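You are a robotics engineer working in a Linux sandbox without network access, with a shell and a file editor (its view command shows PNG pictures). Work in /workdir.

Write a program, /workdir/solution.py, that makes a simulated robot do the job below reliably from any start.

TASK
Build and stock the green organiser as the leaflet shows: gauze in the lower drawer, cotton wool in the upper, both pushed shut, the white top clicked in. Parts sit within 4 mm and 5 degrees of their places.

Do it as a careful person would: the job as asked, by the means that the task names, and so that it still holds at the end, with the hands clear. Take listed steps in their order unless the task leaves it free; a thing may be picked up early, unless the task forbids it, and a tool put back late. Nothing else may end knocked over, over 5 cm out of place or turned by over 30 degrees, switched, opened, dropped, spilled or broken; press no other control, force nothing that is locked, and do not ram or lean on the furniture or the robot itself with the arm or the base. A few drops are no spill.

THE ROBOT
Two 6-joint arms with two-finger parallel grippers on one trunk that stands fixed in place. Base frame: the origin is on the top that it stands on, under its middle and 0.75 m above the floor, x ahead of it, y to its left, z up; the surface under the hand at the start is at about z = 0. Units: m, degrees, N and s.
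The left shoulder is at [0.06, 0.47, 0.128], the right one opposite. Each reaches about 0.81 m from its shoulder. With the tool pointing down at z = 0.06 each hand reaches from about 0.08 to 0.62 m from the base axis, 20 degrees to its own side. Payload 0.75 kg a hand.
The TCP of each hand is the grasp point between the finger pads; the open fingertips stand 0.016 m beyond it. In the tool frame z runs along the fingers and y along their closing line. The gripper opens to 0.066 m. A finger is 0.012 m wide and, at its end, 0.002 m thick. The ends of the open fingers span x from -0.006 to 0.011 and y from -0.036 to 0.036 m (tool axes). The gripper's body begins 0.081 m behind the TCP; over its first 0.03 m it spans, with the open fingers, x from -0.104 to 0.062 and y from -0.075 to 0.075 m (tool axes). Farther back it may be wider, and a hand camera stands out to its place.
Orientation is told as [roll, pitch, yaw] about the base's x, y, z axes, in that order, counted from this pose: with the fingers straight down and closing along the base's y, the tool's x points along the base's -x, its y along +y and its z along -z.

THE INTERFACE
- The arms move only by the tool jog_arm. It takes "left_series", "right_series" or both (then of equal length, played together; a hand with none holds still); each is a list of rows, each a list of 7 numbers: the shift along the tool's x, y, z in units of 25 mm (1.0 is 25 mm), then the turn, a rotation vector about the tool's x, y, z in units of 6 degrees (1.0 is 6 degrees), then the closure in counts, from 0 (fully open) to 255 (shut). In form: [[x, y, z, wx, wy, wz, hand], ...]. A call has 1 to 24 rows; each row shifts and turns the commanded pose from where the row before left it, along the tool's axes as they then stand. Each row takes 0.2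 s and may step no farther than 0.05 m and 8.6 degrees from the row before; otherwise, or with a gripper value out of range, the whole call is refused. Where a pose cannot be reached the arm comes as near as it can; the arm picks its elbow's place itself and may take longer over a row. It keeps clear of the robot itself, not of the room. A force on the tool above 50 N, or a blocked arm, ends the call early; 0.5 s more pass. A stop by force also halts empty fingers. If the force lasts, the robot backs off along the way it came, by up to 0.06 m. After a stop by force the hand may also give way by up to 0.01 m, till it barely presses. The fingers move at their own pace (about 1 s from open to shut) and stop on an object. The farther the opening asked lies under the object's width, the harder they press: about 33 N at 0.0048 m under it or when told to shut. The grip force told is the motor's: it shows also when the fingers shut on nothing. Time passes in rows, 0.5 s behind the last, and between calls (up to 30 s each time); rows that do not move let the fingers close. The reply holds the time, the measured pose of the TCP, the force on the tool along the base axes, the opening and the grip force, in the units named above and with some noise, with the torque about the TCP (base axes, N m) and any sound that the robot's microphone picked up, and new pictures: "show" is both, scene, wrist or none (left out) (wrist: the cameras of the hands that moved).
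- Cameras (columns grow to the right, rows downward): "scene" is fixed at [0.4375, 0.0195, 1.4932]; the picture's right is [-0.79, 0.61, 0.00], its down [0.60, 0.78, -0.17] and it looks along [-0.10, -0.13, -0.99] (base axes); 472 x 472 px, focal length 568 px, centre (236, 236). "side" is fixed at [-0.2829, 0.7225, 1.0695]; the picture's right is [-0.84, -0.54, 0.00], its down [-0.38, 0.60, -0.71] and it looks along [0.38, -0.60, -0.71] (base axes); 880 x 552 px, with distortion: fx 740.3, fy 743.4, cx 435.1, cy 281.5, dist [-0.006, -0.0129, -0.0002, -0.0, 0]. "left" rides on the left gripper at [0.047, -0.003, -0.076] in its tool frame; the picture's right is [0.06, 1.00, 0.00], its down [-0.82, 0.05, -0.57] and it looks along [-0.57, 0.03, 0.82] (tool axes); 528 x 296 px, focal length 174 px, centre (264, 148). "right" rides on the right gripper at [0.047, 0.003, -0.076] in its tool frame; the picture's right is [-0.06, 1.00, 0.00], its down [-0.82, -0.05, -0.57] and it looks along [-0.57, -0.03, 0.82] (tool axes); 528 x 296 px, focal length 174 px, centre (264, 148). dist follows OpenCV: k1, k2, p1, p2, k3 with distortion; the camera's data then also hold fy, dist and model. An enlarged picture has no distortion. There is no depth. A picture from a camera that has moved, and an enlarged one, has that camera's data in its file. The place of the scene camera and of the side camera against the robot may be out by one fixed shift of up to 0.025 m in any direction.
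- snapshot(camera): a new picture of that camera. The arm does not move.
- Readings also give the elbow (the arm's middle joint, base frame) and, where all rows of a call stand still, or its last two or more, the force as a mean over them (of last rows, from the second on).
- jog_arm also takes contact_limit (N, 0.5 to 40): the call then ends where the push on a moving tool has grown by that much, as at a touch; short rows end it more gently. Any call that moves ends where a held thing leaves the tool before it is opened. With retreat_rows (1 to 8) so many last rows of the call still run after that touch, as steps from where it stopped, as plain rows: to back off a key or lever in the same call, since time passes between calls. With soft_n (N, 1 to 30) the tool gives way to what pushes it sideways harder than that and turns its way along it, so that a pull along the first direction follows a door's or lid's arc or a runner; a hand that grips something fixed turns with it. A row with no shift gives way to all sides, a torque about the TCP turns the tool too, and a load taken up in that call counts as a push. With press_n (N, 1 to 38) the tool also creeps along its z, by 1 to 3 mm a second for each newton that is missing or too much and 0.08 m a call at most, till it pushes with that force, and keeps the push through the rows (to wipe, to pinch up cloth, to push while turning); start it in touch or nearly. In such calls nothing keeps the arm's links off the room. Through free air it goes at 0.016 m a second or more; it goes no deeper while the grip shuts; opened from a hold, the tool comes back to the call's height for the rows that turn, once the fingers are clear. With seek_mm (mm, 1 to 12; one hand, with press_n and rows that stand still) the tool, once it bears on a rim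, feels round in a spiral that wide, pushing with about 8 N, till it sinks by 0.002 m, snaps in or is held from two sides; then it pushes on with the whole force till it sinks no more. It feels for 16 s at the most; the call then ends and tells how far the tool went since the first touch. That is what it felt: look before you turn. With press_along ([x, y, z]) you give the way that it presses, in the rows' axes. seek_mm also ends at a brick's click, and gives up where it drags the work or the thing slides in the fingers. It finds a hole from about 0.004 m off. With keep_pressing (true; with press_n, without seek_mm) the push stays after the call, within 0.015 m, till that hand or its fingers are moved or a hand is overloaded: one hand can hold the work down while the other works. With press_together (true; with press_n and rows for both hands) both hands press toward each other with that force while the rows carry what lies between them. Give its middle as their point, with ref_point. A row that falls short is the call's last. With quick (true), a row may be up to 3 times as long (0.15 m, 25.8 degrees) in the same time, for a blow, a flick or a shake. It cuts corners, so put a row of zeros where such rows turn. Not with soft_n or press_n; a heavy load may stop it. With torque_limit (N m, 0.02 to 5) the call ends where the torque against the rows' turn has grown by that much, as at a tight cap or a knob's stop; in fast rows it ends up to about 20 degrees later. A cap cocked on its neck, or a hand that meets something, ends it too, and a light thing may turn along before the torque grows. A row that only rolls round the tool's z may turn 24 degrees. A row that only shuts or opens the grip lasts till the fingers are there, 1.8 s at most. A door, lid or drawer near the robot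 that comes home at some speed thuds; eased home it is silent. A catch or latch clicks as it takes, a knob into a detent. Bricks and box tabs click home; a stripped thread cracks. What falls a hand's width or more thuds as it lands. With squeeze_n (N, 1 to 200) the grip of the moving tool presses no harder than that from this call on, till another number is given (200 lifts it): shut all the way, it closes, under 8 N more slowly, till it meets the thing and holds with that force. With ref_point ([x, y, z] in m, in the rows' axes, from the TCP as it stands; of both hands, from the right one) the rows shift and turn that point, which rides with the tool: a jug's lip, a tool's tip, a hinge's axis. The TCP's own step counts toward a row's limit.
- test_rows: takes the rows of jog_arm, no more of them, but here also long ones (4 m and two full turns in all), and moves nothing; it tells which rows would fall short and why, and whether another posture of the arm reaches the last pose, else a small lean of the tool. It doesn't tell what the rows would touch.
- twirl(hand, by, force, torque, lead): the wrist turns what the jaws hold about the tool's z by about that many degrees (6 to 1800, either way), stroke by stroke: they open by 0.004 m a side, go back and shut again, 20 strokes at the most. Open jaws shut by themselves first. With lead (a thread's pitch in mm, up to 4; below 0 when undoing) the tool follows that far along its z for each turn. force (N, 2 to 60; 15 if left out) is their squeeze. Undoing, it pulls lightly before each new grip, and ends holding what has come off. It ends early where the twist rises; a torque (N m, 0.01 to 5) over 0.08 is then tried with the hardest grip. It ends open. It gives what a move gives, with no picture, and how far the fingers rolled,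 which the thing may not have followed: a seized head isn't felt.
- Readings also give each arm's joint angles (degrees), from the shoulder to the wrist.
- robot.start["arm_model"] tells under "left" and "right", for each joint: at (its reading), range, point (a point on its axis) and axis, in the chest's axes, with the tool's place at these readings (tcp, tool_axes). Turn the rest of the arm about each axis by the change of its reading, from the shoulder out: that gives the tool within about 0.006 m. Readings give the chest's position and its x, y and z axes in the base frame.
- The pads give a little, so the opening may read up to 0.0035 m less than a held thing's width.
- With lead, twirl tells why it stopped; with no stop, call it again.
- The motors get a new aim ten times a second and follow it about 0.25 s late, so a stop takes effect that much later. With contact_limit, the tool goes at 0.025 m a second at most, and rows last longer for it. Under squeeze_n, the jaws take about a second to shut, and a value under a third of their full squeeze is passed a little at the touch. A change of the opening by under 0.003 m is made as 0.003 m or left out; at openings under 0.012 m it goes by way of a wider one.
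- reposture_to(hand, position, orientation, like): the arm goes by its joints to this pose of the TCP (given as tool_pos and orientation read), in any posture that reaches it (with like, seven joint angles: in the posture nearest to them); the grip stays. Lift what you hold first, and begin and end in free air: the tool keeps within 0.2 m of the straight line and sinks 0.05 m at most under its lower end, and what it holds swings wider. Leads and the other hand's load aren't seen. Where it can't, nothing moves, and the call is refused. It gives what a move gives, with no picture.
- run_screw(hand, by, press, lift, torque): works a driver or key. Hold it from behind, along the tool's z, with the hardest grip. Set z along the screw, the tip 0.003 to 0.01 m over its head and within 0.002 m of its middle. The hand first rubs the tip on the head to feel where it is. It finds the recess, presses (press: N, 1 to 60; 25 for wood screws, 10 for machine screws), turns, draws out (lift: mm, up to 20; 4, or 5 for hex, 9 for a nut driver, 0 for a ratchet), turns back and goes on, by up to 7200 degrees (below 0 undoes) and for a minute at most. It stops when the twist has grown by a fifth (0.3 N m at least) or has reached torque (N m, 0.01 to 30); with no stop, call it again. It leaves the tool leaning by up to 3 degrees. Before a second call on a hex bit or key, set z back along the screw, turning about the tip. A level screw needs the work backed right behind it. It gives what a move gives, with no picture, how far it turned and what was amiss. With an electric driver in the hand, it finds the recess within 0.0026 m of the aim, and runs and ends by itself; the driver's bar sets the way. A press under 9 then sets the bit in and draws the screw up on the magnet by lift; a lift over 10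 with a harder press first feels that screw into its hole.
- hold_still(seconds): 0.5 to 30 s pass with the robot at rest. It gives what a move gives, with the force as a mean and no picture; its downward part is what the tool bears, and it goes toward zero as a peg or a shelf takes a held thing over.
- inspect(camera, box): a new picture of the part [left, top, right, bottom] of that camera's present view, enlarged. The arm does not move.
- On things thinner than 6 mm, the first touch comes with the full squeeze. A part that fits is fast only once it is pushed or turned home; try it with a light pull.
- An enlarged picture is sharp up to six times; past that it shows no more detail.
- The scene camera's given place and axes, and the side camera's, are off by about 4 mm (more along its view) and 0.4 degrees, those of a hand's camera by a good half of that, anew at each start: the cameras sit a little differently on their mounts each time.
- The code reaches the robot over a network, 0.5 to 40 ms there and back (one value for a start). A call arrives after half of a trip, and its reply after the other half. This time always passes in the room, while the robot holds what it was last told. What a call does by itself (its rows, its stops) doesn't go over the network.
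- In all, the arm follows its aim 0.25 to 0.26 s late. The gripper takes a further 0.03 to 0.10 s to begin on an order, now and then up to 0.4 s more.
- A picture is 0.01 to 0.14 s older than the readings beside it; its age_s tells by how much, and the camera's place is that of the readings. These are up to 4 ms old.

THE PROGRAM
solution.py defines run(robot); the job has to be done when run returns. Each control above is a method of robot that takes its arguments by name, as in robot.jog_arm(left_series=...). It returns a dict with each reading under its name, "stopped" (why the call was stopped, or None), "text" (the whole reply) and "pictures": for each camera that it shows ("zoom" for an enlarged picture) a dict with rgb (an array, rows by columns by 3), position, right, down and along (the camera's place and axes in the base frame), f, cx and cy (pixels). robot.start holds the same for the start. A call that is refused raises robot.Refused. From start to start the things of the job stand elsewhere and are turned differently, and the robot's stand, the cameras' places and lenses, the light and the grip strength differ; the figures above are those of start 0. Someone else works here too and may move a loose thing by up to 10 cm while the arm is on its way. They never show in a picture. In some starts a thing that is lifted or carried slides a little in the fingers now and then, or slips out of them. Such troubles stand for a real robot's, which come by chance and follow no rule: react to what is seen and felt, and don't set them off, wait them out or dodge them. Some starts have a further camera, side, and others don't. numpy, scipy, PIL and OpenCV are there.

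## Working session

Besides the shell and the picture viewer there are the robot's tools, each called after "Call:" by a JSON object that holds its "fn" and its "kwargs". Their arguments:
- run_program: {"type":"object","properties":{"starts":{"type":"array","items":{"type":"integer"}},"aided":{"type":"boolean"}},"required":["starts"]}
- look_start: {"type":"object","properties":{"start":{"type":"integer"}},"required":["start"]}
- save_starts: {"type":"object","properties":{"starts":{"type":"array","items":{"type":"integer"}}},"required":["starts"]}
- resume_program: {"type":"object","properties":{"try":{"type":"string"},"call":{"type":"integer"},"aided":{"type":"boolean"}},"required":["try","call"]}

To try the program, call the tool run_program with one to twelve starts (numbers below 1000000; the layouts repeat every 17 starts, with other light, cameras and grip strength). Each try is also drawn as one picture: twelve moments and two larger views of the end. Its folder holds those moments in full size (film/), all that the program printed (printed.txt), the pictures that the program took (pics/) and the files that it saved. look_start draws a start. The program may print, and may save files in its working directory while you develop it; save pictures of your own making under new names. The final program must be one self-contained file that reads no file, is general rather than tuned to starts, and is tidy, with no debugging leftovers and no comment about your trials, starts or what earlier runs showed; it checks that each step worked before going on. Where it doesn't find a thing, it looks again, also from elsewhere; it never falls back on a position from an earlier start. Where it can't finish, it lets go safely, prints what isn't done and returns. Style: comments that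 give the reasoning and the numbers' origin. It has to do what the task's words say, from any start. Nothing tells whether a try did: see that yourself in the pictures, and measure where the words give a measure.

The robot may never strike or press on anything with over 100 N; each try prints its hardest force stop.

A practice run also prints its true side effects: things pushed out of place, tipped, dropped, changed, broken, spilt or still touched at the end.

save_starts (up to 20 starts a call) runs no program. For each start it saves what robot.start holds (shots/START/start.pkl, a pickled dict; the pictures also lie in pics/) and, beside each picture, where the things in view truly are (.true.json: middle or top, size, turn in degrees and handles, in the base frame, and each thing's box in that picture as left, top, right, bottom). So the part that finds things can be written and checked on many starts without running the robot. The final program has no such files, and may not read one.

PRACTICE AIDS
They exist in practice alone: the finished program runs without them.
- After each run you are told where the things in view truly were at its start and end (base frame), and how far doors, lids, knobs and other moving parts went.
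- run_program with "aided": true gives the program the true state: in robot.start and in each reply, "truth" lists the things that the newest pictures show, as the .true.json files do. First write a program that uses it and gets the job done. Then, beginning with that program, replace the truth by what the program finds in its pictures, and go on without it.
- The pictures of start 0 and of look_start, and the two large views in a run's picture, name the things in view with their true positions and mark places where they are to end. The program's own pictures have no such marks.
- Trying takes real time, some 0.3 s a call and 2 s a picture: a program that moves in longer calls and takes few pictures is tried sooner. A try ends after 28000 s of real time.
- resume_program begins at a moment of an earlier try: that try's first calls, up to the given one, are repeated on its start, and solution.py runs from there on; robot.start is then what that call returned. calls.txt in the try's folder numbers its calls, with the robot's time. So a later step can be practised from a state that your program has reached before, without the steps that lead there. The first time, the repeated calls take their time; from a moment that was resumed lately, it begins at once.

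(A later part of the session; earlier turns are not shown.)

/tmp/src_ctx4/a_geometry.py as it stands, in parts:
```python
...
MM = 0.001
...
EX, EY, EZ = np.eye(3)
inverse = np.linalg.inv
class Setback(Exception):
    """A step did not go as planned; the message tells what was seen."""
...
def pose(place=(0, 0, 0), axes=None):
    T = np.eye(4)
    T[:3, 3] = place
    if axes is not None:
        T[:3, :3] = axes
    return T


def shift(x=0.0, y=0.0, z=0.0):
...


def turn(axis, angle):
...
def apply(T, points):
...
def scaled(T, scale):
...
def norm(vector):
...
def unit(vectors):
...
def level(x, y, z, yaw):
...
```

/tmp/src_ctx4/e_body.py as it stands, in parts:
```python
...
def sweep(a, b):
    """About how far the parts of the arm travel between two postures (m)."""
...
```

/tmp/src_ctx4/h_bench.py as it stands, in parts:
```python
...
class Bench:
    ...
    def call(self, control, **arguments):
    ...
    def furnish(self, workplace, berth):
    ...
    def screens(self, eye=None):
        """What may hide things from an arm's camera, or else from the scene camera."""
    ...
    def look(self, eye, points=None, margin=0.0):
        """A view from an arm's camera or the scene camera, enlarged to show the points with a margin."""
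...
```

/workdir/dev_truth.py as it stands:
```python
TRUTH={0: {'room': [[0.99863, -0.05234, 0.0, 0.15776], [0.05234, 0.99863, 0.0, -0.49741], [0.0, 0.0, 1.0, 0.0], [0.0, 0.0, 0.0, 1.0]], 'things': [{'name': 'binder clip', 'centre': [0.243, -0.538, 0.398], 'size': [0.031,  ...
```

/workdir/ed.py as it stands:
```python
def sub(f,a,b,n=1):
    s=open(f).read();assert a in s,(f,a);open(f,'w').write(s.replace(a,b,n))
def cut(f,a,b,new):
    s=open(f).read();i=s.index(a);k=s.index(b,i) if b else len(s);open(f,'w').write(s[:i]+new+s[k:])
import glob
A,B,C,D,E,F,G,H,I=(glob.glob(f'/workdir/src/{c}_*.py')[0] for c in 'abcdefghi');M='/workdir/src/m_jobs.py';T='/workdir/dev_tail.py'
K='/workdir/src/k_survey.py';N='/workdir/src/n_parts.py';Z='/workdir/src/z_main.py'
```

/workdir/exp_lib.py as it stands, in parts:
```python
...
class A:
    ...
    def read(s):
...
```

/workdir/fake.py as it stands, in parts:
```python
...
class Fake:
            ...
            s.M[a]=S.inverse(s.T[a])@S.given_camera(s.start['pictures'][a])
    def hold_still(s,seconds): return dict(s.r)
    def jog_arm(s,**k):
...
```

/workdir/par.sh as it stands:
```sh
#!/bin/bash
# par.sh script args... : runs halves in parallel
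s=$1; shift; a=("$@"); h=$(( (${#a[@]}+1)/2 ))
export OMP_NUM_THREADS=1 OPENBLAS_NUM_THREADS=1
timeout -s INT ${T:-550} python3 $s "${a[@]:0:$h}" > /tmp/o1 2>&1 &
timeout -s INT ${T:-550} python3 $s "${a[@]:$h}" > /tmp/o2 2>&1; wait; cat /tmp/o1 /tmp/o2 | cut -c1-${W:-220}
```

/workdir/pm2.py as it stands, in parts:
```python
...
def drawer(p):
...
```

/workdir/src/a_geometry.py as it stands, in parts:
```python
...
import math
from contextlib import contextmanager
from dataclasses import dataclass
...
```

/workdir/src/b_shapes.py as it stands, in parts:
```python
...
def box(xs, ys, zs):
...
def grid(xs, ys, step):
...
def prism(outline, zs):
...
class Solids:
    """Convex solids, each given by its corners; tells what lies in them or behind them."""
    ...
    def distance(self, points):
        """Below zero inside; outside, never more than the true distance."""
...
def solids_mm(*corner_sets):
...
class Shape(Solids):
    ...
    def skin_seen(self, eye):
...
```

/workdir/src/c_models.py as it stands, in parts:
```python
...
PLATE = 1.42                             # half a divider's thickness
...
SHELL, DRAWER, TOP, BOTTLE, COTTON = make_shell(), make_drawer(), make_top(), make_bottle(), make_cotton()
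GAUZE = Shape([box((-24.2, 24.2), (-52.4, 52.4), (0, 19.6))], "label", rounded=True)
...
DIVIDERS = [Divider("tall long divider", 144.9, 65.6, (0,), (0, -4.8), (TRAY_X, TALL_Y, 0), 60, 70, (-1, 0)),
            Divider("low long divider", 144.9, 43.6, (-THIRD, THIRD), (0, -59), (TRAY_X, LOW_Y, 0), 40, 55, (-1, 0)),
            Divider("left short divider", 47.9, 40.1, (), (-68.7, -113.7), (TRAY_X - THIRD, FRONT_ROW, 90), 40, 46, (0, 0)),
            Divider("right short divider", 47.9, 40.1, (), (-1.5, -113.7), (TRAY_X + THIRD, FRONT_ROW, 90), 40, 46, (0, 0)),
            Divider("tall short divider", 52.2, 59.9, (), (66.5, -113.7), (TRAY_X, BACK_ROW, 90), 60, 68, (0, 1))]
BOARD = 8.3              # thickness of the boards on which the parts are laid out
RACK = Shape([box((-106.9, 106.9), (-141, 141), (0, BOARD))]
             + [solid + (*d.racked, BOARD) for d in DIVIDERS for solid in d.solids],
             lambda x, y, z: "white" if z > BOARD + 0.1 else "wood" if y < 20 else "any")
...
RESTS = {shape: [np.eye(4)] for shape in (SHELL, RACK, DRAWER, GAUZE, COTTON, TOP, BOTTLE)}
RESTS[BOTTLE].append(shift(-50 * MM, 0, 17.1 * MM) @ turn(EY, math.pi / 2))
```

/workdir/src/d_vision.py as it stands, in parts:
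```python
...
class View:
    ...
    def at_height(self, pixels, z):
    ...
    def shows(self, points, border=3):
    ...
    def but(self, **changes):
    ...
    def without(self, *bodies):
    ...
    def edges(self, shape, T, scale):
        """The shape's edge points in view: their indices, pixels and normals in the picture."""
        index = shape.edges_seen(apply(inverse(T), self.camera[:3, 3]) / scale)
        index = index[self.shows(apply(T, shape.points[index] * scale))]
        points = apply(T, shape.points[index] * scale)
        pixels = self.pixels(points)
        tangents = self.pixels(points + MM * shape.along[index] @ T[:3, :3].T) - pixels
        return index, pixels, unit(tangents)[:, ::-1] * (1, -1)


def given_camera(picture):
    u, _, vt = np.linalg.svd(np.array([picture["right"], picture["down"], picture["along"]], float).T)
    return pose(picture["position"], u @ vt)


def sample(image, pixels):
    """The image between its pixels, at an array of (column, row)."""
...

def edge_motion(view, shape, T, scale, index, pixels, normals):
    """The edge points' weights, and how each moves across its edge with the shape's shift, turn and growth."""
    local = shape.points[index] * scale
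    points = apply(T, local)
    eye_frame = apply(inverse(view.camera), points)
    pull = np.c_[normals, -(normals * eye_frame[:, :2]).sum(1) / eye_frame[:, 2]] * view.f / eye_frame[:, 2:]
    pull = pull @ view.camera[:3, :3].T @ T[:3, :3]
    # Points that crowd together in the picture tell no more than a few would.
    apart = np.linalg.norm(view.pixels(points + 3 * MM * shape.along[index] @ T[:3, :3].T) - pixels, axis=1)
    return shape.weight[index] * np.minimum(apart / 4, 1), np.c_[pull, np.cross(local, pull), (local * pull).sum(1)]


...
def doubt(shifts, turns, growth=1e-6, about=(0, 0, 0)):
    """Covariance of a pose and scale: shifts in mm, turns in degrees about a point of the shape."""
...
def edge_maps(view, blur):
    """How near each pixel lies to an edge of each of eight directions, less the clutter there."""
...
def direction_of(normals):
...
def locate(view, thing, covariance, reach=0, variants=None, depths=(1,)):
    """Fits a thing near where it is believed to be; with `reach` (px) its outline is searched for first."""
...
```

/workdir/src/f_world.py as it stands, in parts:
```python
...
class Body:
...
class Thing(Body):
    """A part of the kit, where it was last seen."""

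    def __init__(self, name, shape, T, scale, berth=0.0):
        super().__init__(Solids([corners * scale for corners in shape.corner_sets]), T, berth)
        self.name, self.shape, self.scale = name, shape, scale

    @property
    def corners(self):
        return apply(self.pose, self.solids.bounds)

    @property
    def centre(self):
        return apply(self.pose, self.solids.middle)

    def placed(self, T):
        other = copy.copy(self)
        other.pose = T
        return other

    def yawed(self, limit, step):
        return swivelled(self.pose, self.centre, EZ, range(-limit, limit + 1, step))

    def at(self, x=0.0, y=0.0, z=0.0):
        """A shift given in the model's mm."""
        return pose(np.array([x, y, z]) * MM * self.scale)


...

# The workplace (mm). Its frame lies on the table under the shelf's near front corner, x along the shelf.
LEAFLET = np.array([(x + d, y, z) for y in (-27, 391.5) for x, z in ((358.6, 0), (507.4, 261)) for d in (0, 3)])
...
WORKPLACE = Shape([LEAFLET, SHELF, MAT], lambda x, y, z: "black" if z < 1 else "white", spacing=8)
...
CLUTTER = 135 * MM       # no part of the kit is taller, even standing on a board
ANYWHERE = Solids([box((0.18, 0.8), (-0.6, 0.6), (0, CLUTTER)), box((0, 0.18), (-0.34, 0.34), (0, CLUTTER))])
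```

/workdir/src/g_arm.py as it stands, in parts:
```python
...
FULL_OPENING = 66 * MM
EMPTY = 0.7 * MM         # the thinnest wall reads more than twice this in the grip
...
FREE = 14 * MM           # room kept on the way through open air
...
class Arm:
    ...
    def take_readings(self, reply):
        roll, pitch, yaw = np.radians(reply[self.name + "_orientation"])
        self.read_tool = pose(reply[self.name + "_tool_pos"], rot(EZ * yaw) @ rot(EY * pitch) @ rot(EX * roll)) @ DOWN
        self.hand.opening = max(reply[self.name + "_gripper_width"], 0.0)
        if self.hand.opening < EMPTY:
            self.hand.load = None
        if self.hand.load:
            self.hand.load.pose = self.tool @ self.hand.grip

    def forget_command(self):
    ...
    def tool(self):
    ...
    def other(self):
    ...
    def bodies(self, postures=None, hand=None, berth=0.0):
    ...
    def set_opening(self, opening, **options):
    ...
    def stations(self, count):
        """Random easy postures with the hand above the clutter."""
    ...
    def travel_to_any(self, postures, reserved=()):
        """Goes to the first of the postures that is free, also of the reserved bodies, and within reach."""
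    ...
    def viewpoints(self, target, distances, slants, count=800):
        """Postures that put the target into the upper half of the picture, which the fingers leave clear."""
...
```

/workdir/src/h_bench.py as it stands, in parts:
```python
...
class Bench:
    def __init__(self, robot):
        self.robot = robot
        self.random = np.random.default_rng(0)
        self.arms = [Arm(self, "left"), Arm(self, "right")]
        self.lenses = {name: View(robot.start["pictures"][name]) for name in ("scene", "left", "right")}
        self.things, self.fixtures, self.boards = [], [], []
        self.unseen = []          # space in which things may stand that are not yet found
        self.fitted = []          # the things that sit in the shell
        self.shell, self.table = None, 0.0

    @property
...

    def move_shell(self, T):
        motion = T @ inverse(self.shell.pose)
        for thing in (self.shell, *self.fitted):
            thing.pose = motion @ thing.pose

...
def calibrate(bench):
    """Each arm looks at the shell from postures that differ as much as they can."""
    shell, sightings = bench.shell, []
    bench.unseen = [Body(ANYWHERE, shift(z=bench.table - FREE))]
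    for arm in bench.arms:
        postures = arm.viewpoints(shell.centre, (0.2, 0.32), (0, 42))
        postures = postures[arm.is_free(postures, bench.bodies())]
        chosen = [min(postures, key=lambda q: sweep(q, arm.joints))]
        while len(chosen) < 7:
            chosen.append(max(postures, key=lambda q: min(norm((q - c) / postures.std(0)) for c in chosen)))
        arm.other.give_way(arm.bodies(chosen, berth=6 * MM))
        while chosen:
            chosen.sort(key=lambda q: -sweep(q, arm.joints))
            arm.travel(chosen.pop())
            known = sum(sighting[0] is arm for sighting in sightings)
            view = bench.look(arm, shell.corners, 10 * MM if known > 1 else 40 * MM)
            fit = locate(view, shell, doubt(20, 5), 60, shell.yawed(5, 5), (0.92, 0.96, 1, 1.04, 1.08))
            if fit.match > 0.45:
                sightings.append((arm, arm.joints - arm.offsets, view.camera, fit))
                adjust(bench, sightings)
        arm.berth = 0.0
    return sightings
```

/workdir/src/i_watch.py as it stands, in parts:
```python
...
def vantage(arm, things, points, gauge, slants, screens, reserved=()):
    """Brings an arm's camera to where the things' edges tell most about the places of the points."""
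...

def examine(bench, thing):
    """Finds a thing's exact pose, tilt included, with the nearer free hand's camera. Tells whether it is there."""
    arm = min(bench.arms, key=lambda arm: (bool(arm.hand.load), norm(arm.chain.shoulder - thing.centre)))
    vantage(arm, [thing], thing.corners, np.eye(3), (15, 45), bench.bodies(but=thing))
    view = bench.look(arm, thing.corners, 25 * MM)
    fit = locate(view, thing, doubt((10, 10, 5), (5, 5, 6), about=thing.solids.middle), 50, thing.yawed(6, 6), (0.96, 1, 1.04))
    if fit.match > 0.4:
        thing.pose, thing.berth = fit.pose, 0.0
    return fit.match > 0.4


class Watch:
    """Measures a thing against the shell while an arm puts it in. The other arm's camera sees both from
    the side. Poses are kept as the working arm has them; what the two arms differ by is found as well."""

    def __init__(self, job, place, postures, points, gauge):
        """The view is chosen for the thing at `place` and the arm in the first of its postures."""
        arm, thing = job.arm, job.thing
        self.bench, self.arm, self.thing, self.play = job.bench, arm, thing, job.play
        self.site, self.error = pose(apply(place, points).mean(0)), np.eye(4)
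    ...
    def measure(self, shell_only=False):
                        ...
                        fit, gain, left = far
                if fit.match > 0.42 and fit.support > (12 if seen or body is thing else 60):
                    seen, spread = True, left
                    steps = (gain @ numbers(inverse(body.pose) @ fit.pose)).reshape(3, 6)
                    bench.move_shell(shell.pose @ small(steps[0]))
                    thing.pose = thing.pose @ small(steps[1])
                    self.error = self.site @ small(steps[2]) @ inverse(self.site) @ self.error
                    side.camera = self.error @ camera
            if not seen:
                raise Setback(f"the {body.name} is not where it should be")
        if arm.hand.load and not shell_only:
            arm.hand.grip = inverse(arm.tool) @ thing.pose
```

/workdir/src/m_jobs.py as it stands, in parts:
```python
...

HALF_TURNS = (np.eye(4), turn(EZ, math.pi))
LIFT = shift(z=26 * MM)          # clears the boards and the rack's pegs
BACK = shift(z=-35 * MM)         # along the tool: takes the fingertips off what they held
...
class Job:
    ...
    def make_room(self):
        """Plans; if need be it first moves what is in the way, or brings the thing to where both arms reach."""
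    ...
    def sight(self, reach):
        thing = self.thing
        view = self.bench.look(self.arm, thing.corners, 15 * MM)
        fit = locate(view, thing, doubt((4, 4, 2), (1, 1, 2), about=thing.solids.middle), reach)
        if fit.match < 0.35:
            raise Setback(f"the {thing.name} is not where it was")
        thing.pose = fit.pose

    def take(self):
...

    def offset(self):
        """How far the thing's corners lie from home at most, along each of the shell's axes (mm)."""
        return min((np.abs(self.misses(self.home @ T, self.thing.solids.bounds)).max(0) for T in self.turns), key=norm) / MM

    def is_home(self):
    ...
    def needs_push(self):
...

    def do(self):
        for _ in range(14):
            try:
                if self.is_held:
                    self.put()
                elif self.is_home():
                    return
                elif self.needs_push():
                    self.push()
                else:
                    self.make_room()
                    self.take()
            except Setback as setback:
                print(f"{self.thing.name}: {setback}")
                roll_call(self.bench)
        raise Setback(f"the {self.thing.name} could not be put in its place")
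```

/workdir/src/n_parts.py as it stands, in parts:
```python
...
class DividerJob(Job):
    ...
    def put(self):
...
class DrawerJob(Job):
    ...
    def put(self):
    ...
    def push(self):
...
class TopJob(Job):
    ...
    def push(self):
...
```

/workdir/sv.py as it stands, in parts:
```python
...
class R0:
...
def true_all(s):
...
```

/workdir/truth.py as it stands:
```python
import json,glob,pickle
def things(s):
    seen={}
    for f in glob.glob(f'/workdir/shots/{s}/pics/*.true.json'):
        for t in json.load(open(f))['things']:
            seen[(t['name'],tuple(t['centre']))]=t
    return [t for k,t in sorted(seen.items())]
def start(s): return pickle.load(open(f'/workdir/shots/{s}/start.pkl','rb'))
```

View /workdir/v/a.png

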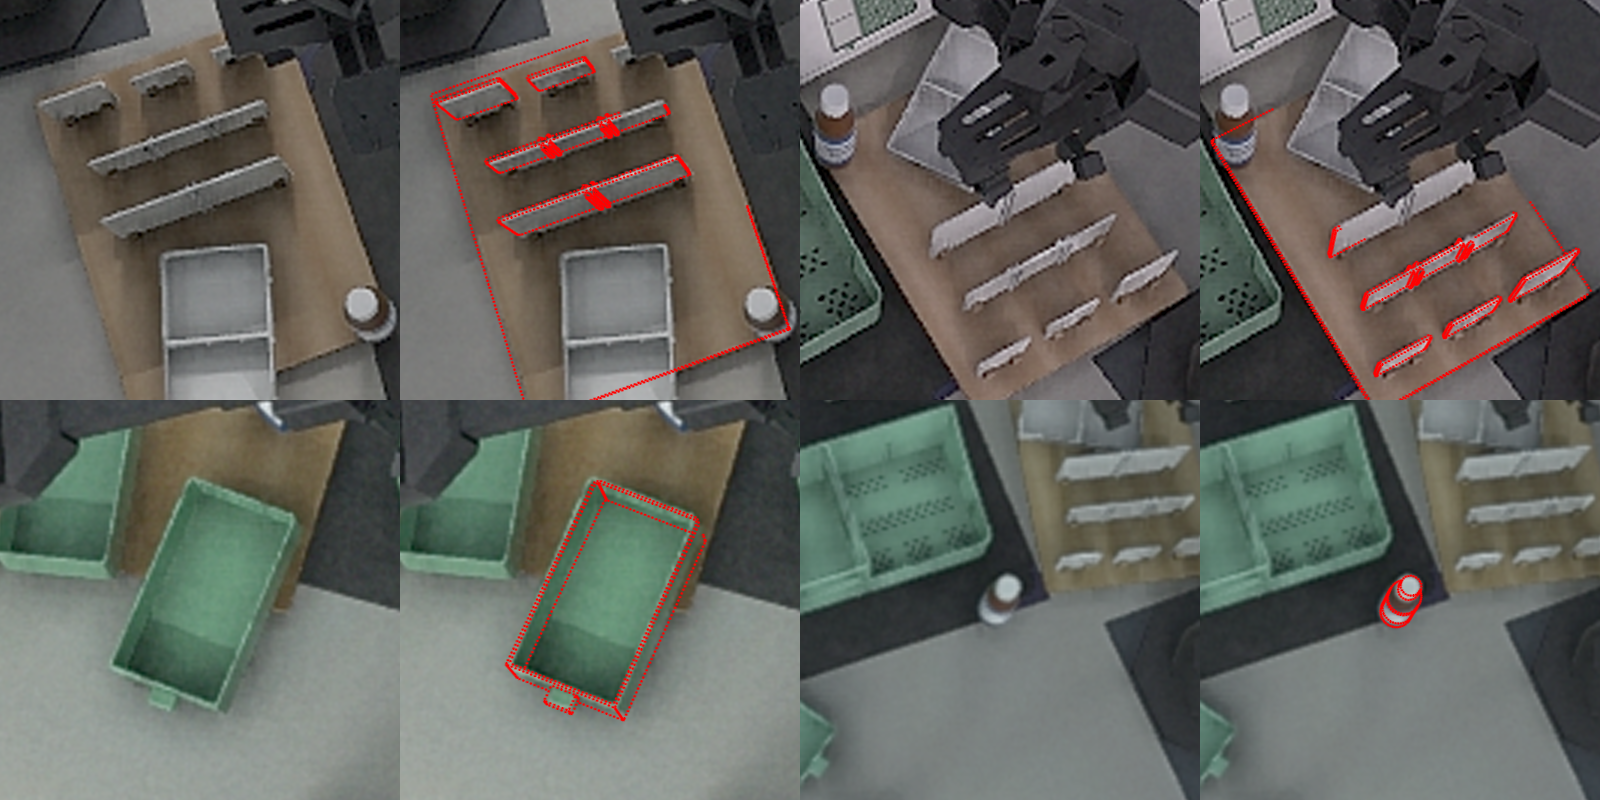

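```bash
cd /workdir && cat > src/k_survey.py <<'E'


# --------------------------------------------------------------------------------------
# Finding things
# --------------------------------------------------------------------------------------

NEARBY = grid((-6 * MM, 6 * MM), (-6 * MM, 6 * MM), 2 * MM)


class Overview:
    """A whole picture, as maps that speak for (above 0) or against an edge or a colour.
    They say nothing where a known body hides the given height."""

    PAD = 300

    def __init__(self, view, height):
        self.view, self.colours = view, colour_maps(view)
        cells = np.dstack(np.meshgrid(*(np.arange(1.5, side, 4) for side in view.size)))
        self.clear = cv2.resize(view.shows(view.at_height(cells, height), 0).astype(np.float32), tuple(view.size))
        edges = (edge_maps(view, 1.6) / 0.4).clip(0, 1)   # so that a pale thing's edges count as much as any
        maps = (np.dstack([edges, *self.colours.values()]) - 0.5) * self.clear[..., None]
        self.maps = np.pad(np.moveaxis(maps, -1, 0).copy(), [(0, 0)] + [(self.PAD, self.PAD)] * 2)
        self.wide = view.but(centre=view.centre + self.PAD, size=view.size + 2 * self.PAD, screens=[])

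    def slide(self, thing, T, shifts):
        """The thing's best likeness (-1 to 1) at any of the shifts from a pose, and the pose that has it."""
        def some(index, count):
            return index[::len(index) // count + 1]

        def agreement(pixels, channels):
            cells = pixels.round().astype(int) @ strides + channels * self.maps[0].size
            return self.maps.take(slides[:, None] + cells, mode="clip").sum(1) / max(len(cells), 1)

        shape, wide = thing.shape, self.wide
        middle, strides = thing.placed(T).centre, (1, wide.size[0])
        slides = (wide.pixels(middle + shifts) - wide.pixels(middle)).round().astype(int) @ strides
        index, pixels, normals = wide.edges(shape, T, thing.scale)
        sharp = some(np.flatnonzero(shape.weight[index] > 0.5), 150)
        colours = [agreement(some(spots, 60), 8 + list(self.colours).index(name)) for name, spots in wide.skin(shape, T, thing.scale)] or [0]
        likeness = agreement(pixels[sharp], direction_of(normals[sharp])) + (np.mean(colours, 0) + np.min(colours, 0)) / 2
        return likeness.max(), pose(shifts[likeness.argmax()]) @ T

    def best(self, thing, poses, shifts):
        return max((self.slide(thing, T, shifts) for T in poses), key=lambda item: item[0])

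    def spot(self, thing, table):
        """The likeliest few poses of a thing that rests anywhere on the table, with their likeness."""
        view, shape = self.view, thing.shape
        height = view.camera[2, 3] - table
        size = round(norm(shape.high - shape.low) * view.f / height)
        hint = np.min([ndimage.maximum_filter(ndimage.uniform_filter(self.colours[name] * self.clear, 5), size // 2)
                       for name in set(shape.colours) & set(self.colours)], axis=0)
        places = grid(*WORK_AREA, 6 * MM) + (table + BOARD * MM / 2) * EZ
        places = places[view.but(screens=[]).shows(places)]
        places = places[sample(hint, view.pixels(places + shape.middle[2] * EZ)) > 0.4]
        patches = places[:, :2] // (height / 5) @ (1, 100)   # within a patch the shape looks much the same
        found = []
        for patch, rest in itertools.product(np.unique(patches), RESTS[shape]):
            anchor = places[patches == patch].mean(0)
            count = math.ceil(np.ptp(apply(rest, shape.corners)[:, :2], axis=0).max() / (9 * MM))   # misses no corner by over 7 mm
            found += [self.slide(thing, level(*anchor, k * math.pi / count) @ scaled(rest, thing.scale), places[patches == patch] - anchor)
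                      for k in range(2 * count)]
        chosen = []
        for _, T in sorted(found, key=lambda item: -item[0]):
            if len(chosen) < 10 and all(np.abs(thing.placed(T).corners - other.corners).max() > 40 * MM for other in chosen):
                chosen.append(thing.placed(T))
        return sorted((self.best(thing, other.yawed(4, 2), NEARBY) for other in chosen), key=lambda item: -item[0])[:3]


def find_workplace(bench, view, berth):
    workplace = Thing("workplace", WORKPLACE, level(0.2, -0.5, bench.table, 0), 1.0)   # the shelf is to the robot's right
    around = grid((-0.18, 0.18), (-0.18, 0.18), 6 * MM)
    workplace.pose = Overview(view, bench.table).best(workplace, workplace.yawed(16, 1), around)[1]
    bench.furnish(locate(view, workplace, doubt((8, 8, 2), (0.2, 0.2, 1), about=workplace.solids.middle)).pose, berth)


def first_look(bench):
    """Roughly where the shell and the furniture are; the scene camera may be 25 mm out."""
    view = bench.look(None)
    find_workplace(bench, view, 25 * MM)
    bench.unseen = [Body(ANYWHERE, pose())]
    clear_view(bench)
    spotted = Overview(bench.look(None), bench.table).spot(bench.shell, bench.table)
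    if not spotted:
        raise Setback("the shell is not in sight")
    guesses = [bench.shell.placed(T) for _, T in spotted]
    view = bench.look(None, guesses[0].corners, 30 * MM)
    fit = max((locate(view, guess, doubt((10, 10, 1), (0.3, 0.3, 3), 0.05), 20, depths=(0.92, 0.96, 1, 1.04, 1.08)) for guess in guesses),
              key=lambda fit: fit.evidence)
    bench.shell.__init__(bench.shell.name, SHELL, fit.pose, fit.scale)
    bench.things = [bench.shell]


def align_scene_camera(bench):
    """The arms now know where the shell is, which tells by how much the scene camera is out."""
    clear_view(bench)
    shell, lens = bench.shell, bench.lenses["scene"]
    fit = locate(bench.look(None, shell.corners, 40 * MM), shell, doubt(15, 0.6), 60, depths=(0.98, 1, 1.02))
    lens.camera = pose(shell.centre - shell.placed(fit.pose).centre) @ lens.camera
    find_workplace(bench, bench.look(None).but(screens=sum((arm.bodies() for arm in bench.arms), [shell])), 5 * MM)


def clear_view(bench):
    """Swings each arm to where it hides the least of the table from the scene camera."""
    places = grid((0.15, 0.65), (-0.6, 0.45), 30 * MM)
    for arm in bench.arms:
        def cost(q):
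            return 0.02 * sweep(q, arm.joints) - bench.lenses["scene"].but(screens=arm.bodies(q)).shows(places).mean()

        arm.travel_to_any(sorted([arm.joints, *arm.stations(500)], key=cost))


def outlooks(bench):
    """Whole pictures of the table: from the scene camera, then from the hands at one place after another."""
    clear_view(bench)
    yield bench.look(None)
    for target in ((0.45, -0.48), (0.45, 0.3), (0.55, -0.1), (0.22, -0.35), (0.2, 0.2), (0.2, -0.05)):
        target = np.array([*target, bench.table])
        arm = bench.free_arm(target)
        postures = sorted(arm.viewpoints(target, (0.3, 0.42), (0, 50)), key=lambda q: -arm.chain.tool(q)[2, 3])
        with suppress(Setback):
            arm.travel_to_any(postures)
            arm.set_opening(FULL_OPENING)
            yield bench.look(arm)


def search(bench):
    """Looks for the lost things. What looks like one from afar is examined from near by."""
    bench.unseen = [Body(ANYWHERE, shift(z=bench.table))]
    for strictness in (1.0, 0.6):
        for view in outlooks(bench):
            for thing in list(bench.lost):
                # Others may lie in the shell or on the rack, but the shell must not be taken for a drawer.
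                overview = Overview(view, bench.table + (1 if thing.shape is DRAWER else 14) * MM)
                for likeness, T in overview.spot(thing, bench.table):
                    if likeness > strictness * LIKENESS.get(thing.shape, 0.55) and examine(bench, thing, T):
                        view.screens.append(thing)
                        break
            if not bench.lost:
                return


def roll_call(bench):
    """Sees whether all things are still where they were, and finds those that are not."""
    bench.call("hold_still", seconds=1.0)   # fingers that have lost a thing take that long to shut
    view = bench.look(None)
    for thing in (bench.shell, *bench.loose):
        if thing in bench.things and not bench.holds(thing):
            overview = Overview(view.without(thing), thing.centre[2])
            shown = overview.view.shows(apply(thing.pose, thing.shape.skin * thing.scale)).mean()
            if shown > 0.5 and overview.slide(thing, thing.pose, NEARBY)[0] < 0.6 * shown * LIKENESS.get(thing.shape, 0):
                bench.lose(thing)
    try:
        for thing in list(bench.lost):
            if thing in bench.fitted:
                examine(bench, thing, thing.pose)
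        if bench.lost:
            bench.fitted = [thing for thing in bench.fitted if thing not in bench.lost]
            search(bench)
    finally:
        bench.unseen = []


def unpack(bench, rack):
    """Replaces the rack by its dividers, and notes the boards, which low fingers and drawers must keep off."""
    view = bench.look(None)
    places = grid(*WORK_AREA, 4 * MM) + (bench.table + BOARD * MM / 2) * EZ
    wood = sample(ndimage.minimum_filter(colour_maps(view)["wood"], 3), view.pixels(places)) > 0.8
    places = places[wood & view.shows(places) & (rack.solids.distance(apply(inverse(rack.pose), places)) > 20 * MM)]
    places = places[np.linalg.norm(places - np.median(places, axis=0), axis=1) < 0.25]
    pegs = [box((-d.length / 2, d.length / 2), (-8, 8), (0, 12.5)) + (*d.racked, BOARD) for d in DIVIDERS]
    bench.boards = [Body(Solids([rack.solids.corner_sets[0], *np.multiply(pegs, MM * rack.scale)]), rack.pose)]
    if len(places) > 100:
        outline = cv2.boxPoints(cv2.minAreaRect(places[:, :2].astype(np.float32)))
        bench.boards.append(Body(Solids([prism(outline, (0, BOARD * MM * rack.scale))]), shift(z=bench.table)))
    dividers = [Thing(d.name, d.shape, rack.pose @ rack.at(*d.racked, BOARD), rack.scale) for d in DIVIDERS]
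    bench.things = [thing for thing in bench.things if thing is not rack] + dividers
    return dividers
E
cat > p.py <<'E'
from ed import *
sub(A,"import contextmanager","import contextmanager, suppress")
sub(D,'''        return index, pixels, unit(tangents)[:, ::-1] * (1, -1)
''','''        return index, pixels, unit(tangents)[:, ::-1] * (1, -1)

    def skin(self, shape, T, scale):
        """Each of the shape's colours that is in view, with the pixels at which it should show."""
        index = shape.skin_seen(apply(inverse(T), self.camera[:3, 3]) / scale)
        index = index[self.shows(apply(T, shape.skin[index] * scale))]
        pixels, colours = self.pixels(apply(T, shape.skin[index] * scale)), shape.colours[index]
        return [(name, pixels[colours == name]) for name in np.unique(colours) if name != "any"]
''')
sub(D,'''def edge_motion(''','''def colour_maps(view):
    """How well each pixel fits each colour that the models name, from 0 to 1."""
    def ramp(values, no, yes):
        return np.clip((values - no) / (yes - no), 0, 1)

    log = np.log(view.smooth + 5)
    light = log.mean(-1)
    tint = log - light[..., None]
    chroma = np.abs(tint).max(-1)
    cast = np.median(tint[chroma <= max(0.15, np.percentile(chroma, 20))], axis=0)   # most of the room is grey
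    red, green, blue = np.moveaxis(tint - cast, -1, 0)
    green, warm, light = green - (red + blue) / 2, red - blue, light - np.percentile(light, 97)
    grey, blue = ramp(green, 0.14, 0.07) * ramp(abs(warm - 0.03), 0.3, 0.14), ramp(warm + green.clip(0), -0.2, -0.45)
    white = grey * ramp(light, -1.15, -0.75)
    return {"green": ramp(green, 0.08, 0.17), "knob": ramp(green, 0.06, 0.15), "white": white,
            "bright": grey * ramp(light, -0.45, -0.2), "black": ramp(light, -0.6, -1.0), "wood": ramp(warm, 0.15, 0.33),
            "brown": ramp(warm, 0.05, 0.2) * ramp(light, -0.6, -0.95),
            "label": np.maximum(white, blue) * ndimage.maximum_filter(ndimage.uniform_filter(blue, 4), 31)}


def edge_motion(''')
sub(C,'''math.pi / 2))
''','''math.pi / 2))
RESTS.update({d.shape: [shift(z=(PLATE + 3.6 * bool(d.grooves)) * MM) @ turn(EX, math.pi / 2) @ pose(-d.shape.middle)] for d in DIVIDERS})

# From afar, the things themselves score more than this, and whatever else looks like them scores less.
LIKENESS = {SHELL: 0.25, RACK: 0.25, BOTTLE: 0.25, DRAWER: 0.5, GAUZE: 0.5, COTTON: 0.55, TOP: 0.6}
''')
sub(F,'''ANYWHERE = Solids([box((0.18, 0.8), (-0.6, 0.6), (0, CLUTTER)), box((0, 0.18), (-0.34, 0.34), (0, CLUTTER))])''','''ANYWHERE = solids_mm(box((180, 800), (-600, 600), (0, 121)), box((0, 180), (-340, 340), (0, 121)))   # where parts may stand
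WORK_AREA = (-0.03, 0.68), (-0.65, 0.62)''')
sub(H,"shift(z=bench.table - FREE)","shift(z=bench.table)")
sub(H,'''        self.shell, self.table = None, 0.0
''','''        self.lost = []            # the things whose place is not known
        self.shell, self.table = Thing("shell", SHELL, pose(), 1.08), 0.0
''')
sub(H,'''    def move_shell(''','''    def holds(self, thing):
        return any(arm.hand.load is thing for arm in self.arms)

    def free_arm(self, point):
        return min(self.arms, key=lambda arm: (bool(arm.hand.load), norm(arm.chain.shoulder - point)))

    def lose(self, thing):
        if thing in self.things and not self.holds(thing):
            self.things.remove(thing)
            self.lost.append(thing)

    def move_shell(''')
sub(G,'''        if self.hand.opening < EMPTY:
            self.hand.load = None
        if self.hand.load:
            self.hand.load.pose = self.tool @ self.hand.grip
''','''        load = self.hand.load
        if load and self.hand.opening < EMPTY:
            self.hand.load = None
            self.bench.lose(load)
        elif load:
            load.pose = self.tool @ self.hand.grip
''')
cut(I,"def examine(","class Watch",'''def examine(bench, thing, T):
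    """Tells whether a lost thing is at about that pose, and if so notes it exactly, tilt included."""
    shell, guess = bench.shell, thing.placed(T)
    arm = bench.free_arm(guess.centre)
    try:
        vantage(arm, [guess], guess.corners, np.eye(3), (15, 45), bench.bodies())
    except Setback:
        return False
    view = bench.look(arm, guess.corners, 25 * MM)
    if thing in bench.fitted:
        bench.move_shell(locate(view, shell, doubt(3, 0.6), 30).pose)
        guess = thing
    covariance = doubt((10, 10, 5), (0.3, 0.3, 6) if thing is shell else (5, 5, 6), about=thing.solids.middle)
    # From afar, a drawer's two ends may be mistaken for each other.
    guesses = [guess.placed(guess.pose @ turned) for turned in HALF_TURNS[:1 + (thing.shape is DRAWER)]]
    fit = max((locate(view, guess, covariance, 50, guess.yawed(6, 6), (0.96, 1, 1.04)) for guess in guesses), key=lambda fit: fit.evidence)
    if fit.match < 0.42:
        return False
    if thing is shell:
        bench.move_shell(fit.pose)
    thing.pose = fit.pose
    bench.lost.remove(thing)
    bench.things.append(thing)
    return True


''')
sub(M,"HALF_TURNS = (np.eye(4), turn(EZ, math.pi))\n","")
open(A,'a').write("HALF_TURNS = (np.eye(4), turn(EZ, math.pi))\n")
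sub(I,'''            if not seen:
''','''            if not seen:
                bench.lose(body)
''')
sub(M,'''        if fit.match < 0.35:
''','''        if fit.match < 0.35:
            self.bench.lose(thing)
''')
cut(M,"    @property\n    def is_held","    def offset","")
cut(M,"    def do(self):",None,'''    def do(self):
        bench, in_doubt = self.bench, True
        for _ in range(14):
            try:
                if in_doubt:
                    roll_call(bench)
                in_doubt = False
                if self.thing in bench.lost or self.shell in bench.lost:
                    break
                if bench.holds(self.thing):
                    self.put()
                elif self.is_home():
                    return
                elif self.needs_push():
                    self.push()
                else:
                    self.make_room()
                    self.take()
            except Setback as setback:
                print(f"{self.thing.name}: {setback}")
                in_doubt = True
        raise Setback(f"the {self.thing.name} could not be {'found' if self.thing in bench.lost else 'put in its place'}")
''')
E
python3 p.py; cat > an19.py <<'E'
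exec(open('sv.py').read())
for s in map(int,sys.argv[1:]):
    b=Bench(R0(s));TT=true_all(s);room=np.array(TRUTH[s%17]['room']);t0=time.time()
    v=b.lenses['scene'];v.screens=b.screens();find_workplace(b,v,0);r0=b.fixtures[-1].pose
    f=locate(v,TT[0],doubt(20,.4),14,None,(.98,1,1.02));v.camera=pose(TT[0].centre-TT[0].placed(f.pose).centre)@v.camera;b.table=TT[0].pose[2,3]
    find_workplace(b,v,0);r1=b.fixtures[-1].pose;P=np.array([(0,0,.37),(.4,0,.37)])
    print(s,(apply(r0,P[0])-apply(room,P[0]))*1e3//1,(apply(r1,P)-apply(room,P)).ravel()*1e3//1,f'{time.time()-t0:.0f}s',end='; ' if s%3 else '\n')
E
./par.sh an19.py $(seq 17 50)
```

```text
17 [-10.  30.  -1.] [-13.  10.   0. -13.  -5.  -1.] 1s; 18 [19. 11.  2.] [ 5. -9.  0.  5. -5.  1.] 2s
19 [-2.  6.  1.] [-11.  14.  -1. -10.  -3.  -1.] 1s; 20 [ -2. -13.   1.] [ -3.  -6.   1.  -2. -24.   1.] 1s; 21 [-9. -6.  0.] [ 6. -2.  0.  6. -5.  0.] 1s
22 [ 17. -14.   7.] [-14.   3.   0. -12. -10.   0.] 1s; 23 [8. 9. 8.] [  1.  -7.   0.   3. -26.   0.] 1s; 24 [ -4. -14.   6.] [11.  8. -1. 11.  9.  0.] 1s
25 [16. 25.  7.] [-19.   9.  -1. -19. -12.  -1.] 1s; 26 [ -9. -10.   1.] [-3.  9.  1. -4.  1.  0.] 1s; 27 [44. 14.  2.] [ 23. -22.  -1.  19.   3.  -1.] 1s
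28 [-16.  25.   1.] [-17.  15.  -1. -18.   1.  -1.] 1s; 29 [-10.  -2.   1.] [-2. 15.  1. -2. 11.  1.] 1s; 30 [-2. -6.  7.] [-4. -2.  0. -3. -7. -1.] 1s
31 [-13.   8.  -3.] [-4.  1.  0. -4. -6. -1.] 1s; 32 [-12. -10.   4.] [-18.   5.  -3. -16. -15.  -3.] 1s; 33 [-6.  6.  6.] [-12.  29.  -2. -13.  13.  -3.] 1s
34 [-25.   9.   0.] [-17.  15.   1. -16.  -5.   0.] 1s; 35 [12. 14.  2.] [-9. 11. -1. -9. -4. -1.] 2s; 36 [-7.  2.  1.] [ 0. 23.  0.  1. -5.  0.] 1s
37 [ 3. -8.  1.] [  0.  -6.  -3.   1. -21.  -3.] 1s; 38 [-9. 26.  0.] [ -9.  -2.  -1.  -8. -10.  -1.] 1s; 39 [-2. -8. 10.] [-5. 11. -1. -4.  4. -1.] 1s
40 [  9. -31.   8.] [ -4. -30.   0.  -4. -31.   0.] 1s; 41 [-2. 27.  4.] [ 8. -7. -1.  7.  3.  0.] 1s; 42 [-29.   4.   6.] [-13.  15.  -1. -13.  -1.  -1.] 1s
43 [-7. 27.  5.] [  7.  -4.  -1.   6. -10.  -1.] 1s; 44 [18. 16.  2.] [  9.  -2.  -2.  10. -13.  -2.] 1s; 45 [-15.  15.   1.] [-18.  29.  -3. -19.  13.  -4.] 1s
46 [ 6. -1.  1.] [22. -6.  0. 22.  8.  0.] 1s; 47 [-10. -14.   5.] [  7. -10.   0.   6.  -9.   0.] 1s; 48 [-11.   4.  -1.] [-13.   3.  -2. -13. -11.  -2.] 1s
49 [3. 1. 6.] [-2. 13. -1. -1.  3.  0.] 1s; 50 [-6. 20.  2.] [14.  9. -2. 14.  7. -2.] 1s; 
```

```bash
cd /workdir && ls && wc -l src/*.py && cat mk.sh e.py
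```

```text
all_truth.txt
an1.py
an10.py
an11.py
an12.py
an13.py
an14.py
an15.py
an16.py
an17.py
an18.py
an19.py
an2.py
an3.py
an4.py
an5.py
an6.py
an7.py
an8.py
an9.py
camshift.pkl
dev.py
dev_cal.py
dev_tail.py
dev_truth.py
e.py
ed.py
exp_lib.py
fake.py
kin0.py
lg.sh
meas.py
mk.sh
mktruth.py
mont.py
mv.py
p.py
par.sh
pics
plans.py
pm.py
pm2.py
runs
sf.py
shellfit.pkl
shots
solution.py
src
start0
sv.py
t.py
truth.py
v
   119 src/a_geometry.py
   175 src/b_shapes.py
   153 src/c_models.py
   258 src/d_vision.py
    99 src/e_body.py
    60 src/f_world.py
   279 src/g_arm.py
   128 src/h_bench.py
   124 src/i_watch.py
   178 src/k_survey.py
   320 src/m_jobs.py
   232 src/n_parts.py
  2125 total
#!/bin/bash
cd /workdir; (echo "CAL=dict(["; for f in runs/*/cal.txt; do [ -f $f ] && cat $f && echo ,; done; echo "])") > dev_cal.py
cat src/[a-z]_*.py dev_truth.py dev_cal.py dev_tail.py ${1:-e.py} > solution.py; python3 -c "import solution"
SETBACKS=[]
def roll_call(bench):
    SETBACKS.append(1);traceback.print_exc(file=__import__('sys').stdout) if os.environ.get('WHY') else 0
    if len(SETBACKS)>(0 if globals().get('FAKE') else 2): SETBACKS.clear();raise Setback('enough')
def main(robot):
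    bench=Bench(robot);truth_shell(bench);cached_calibrate(bench)
    T=truth_things(bench,True)
    D=sorted([T['drawer'],T['drawer2']],key=lambda t:norm(t.centre-apply(bench.shell.pose,(-.07,-.16,0))))
    jobs=[DividerJob(bench,T[d.name],d) for d in DIVIDERS] if globals().get('FAKE') else []
    for job in jobs+[DrawerJob(bench,D[0]),StockJob(bench,T['gauze']),DrawerJob(bench,D[1],RAIL),StockJob(bench,T['cotton'],RAIL),BottleJob(bench,T['bottle']),TopJob(bench,T['top'])]:
        try: job.do()
        except Setback as e:
            say('SETBACK',job.thing.name,e)
            if any(a.hand.load for a in bench.arms): raise
            if job.thing not in bench.fitted: bench.fitted.append(job.thing)
```

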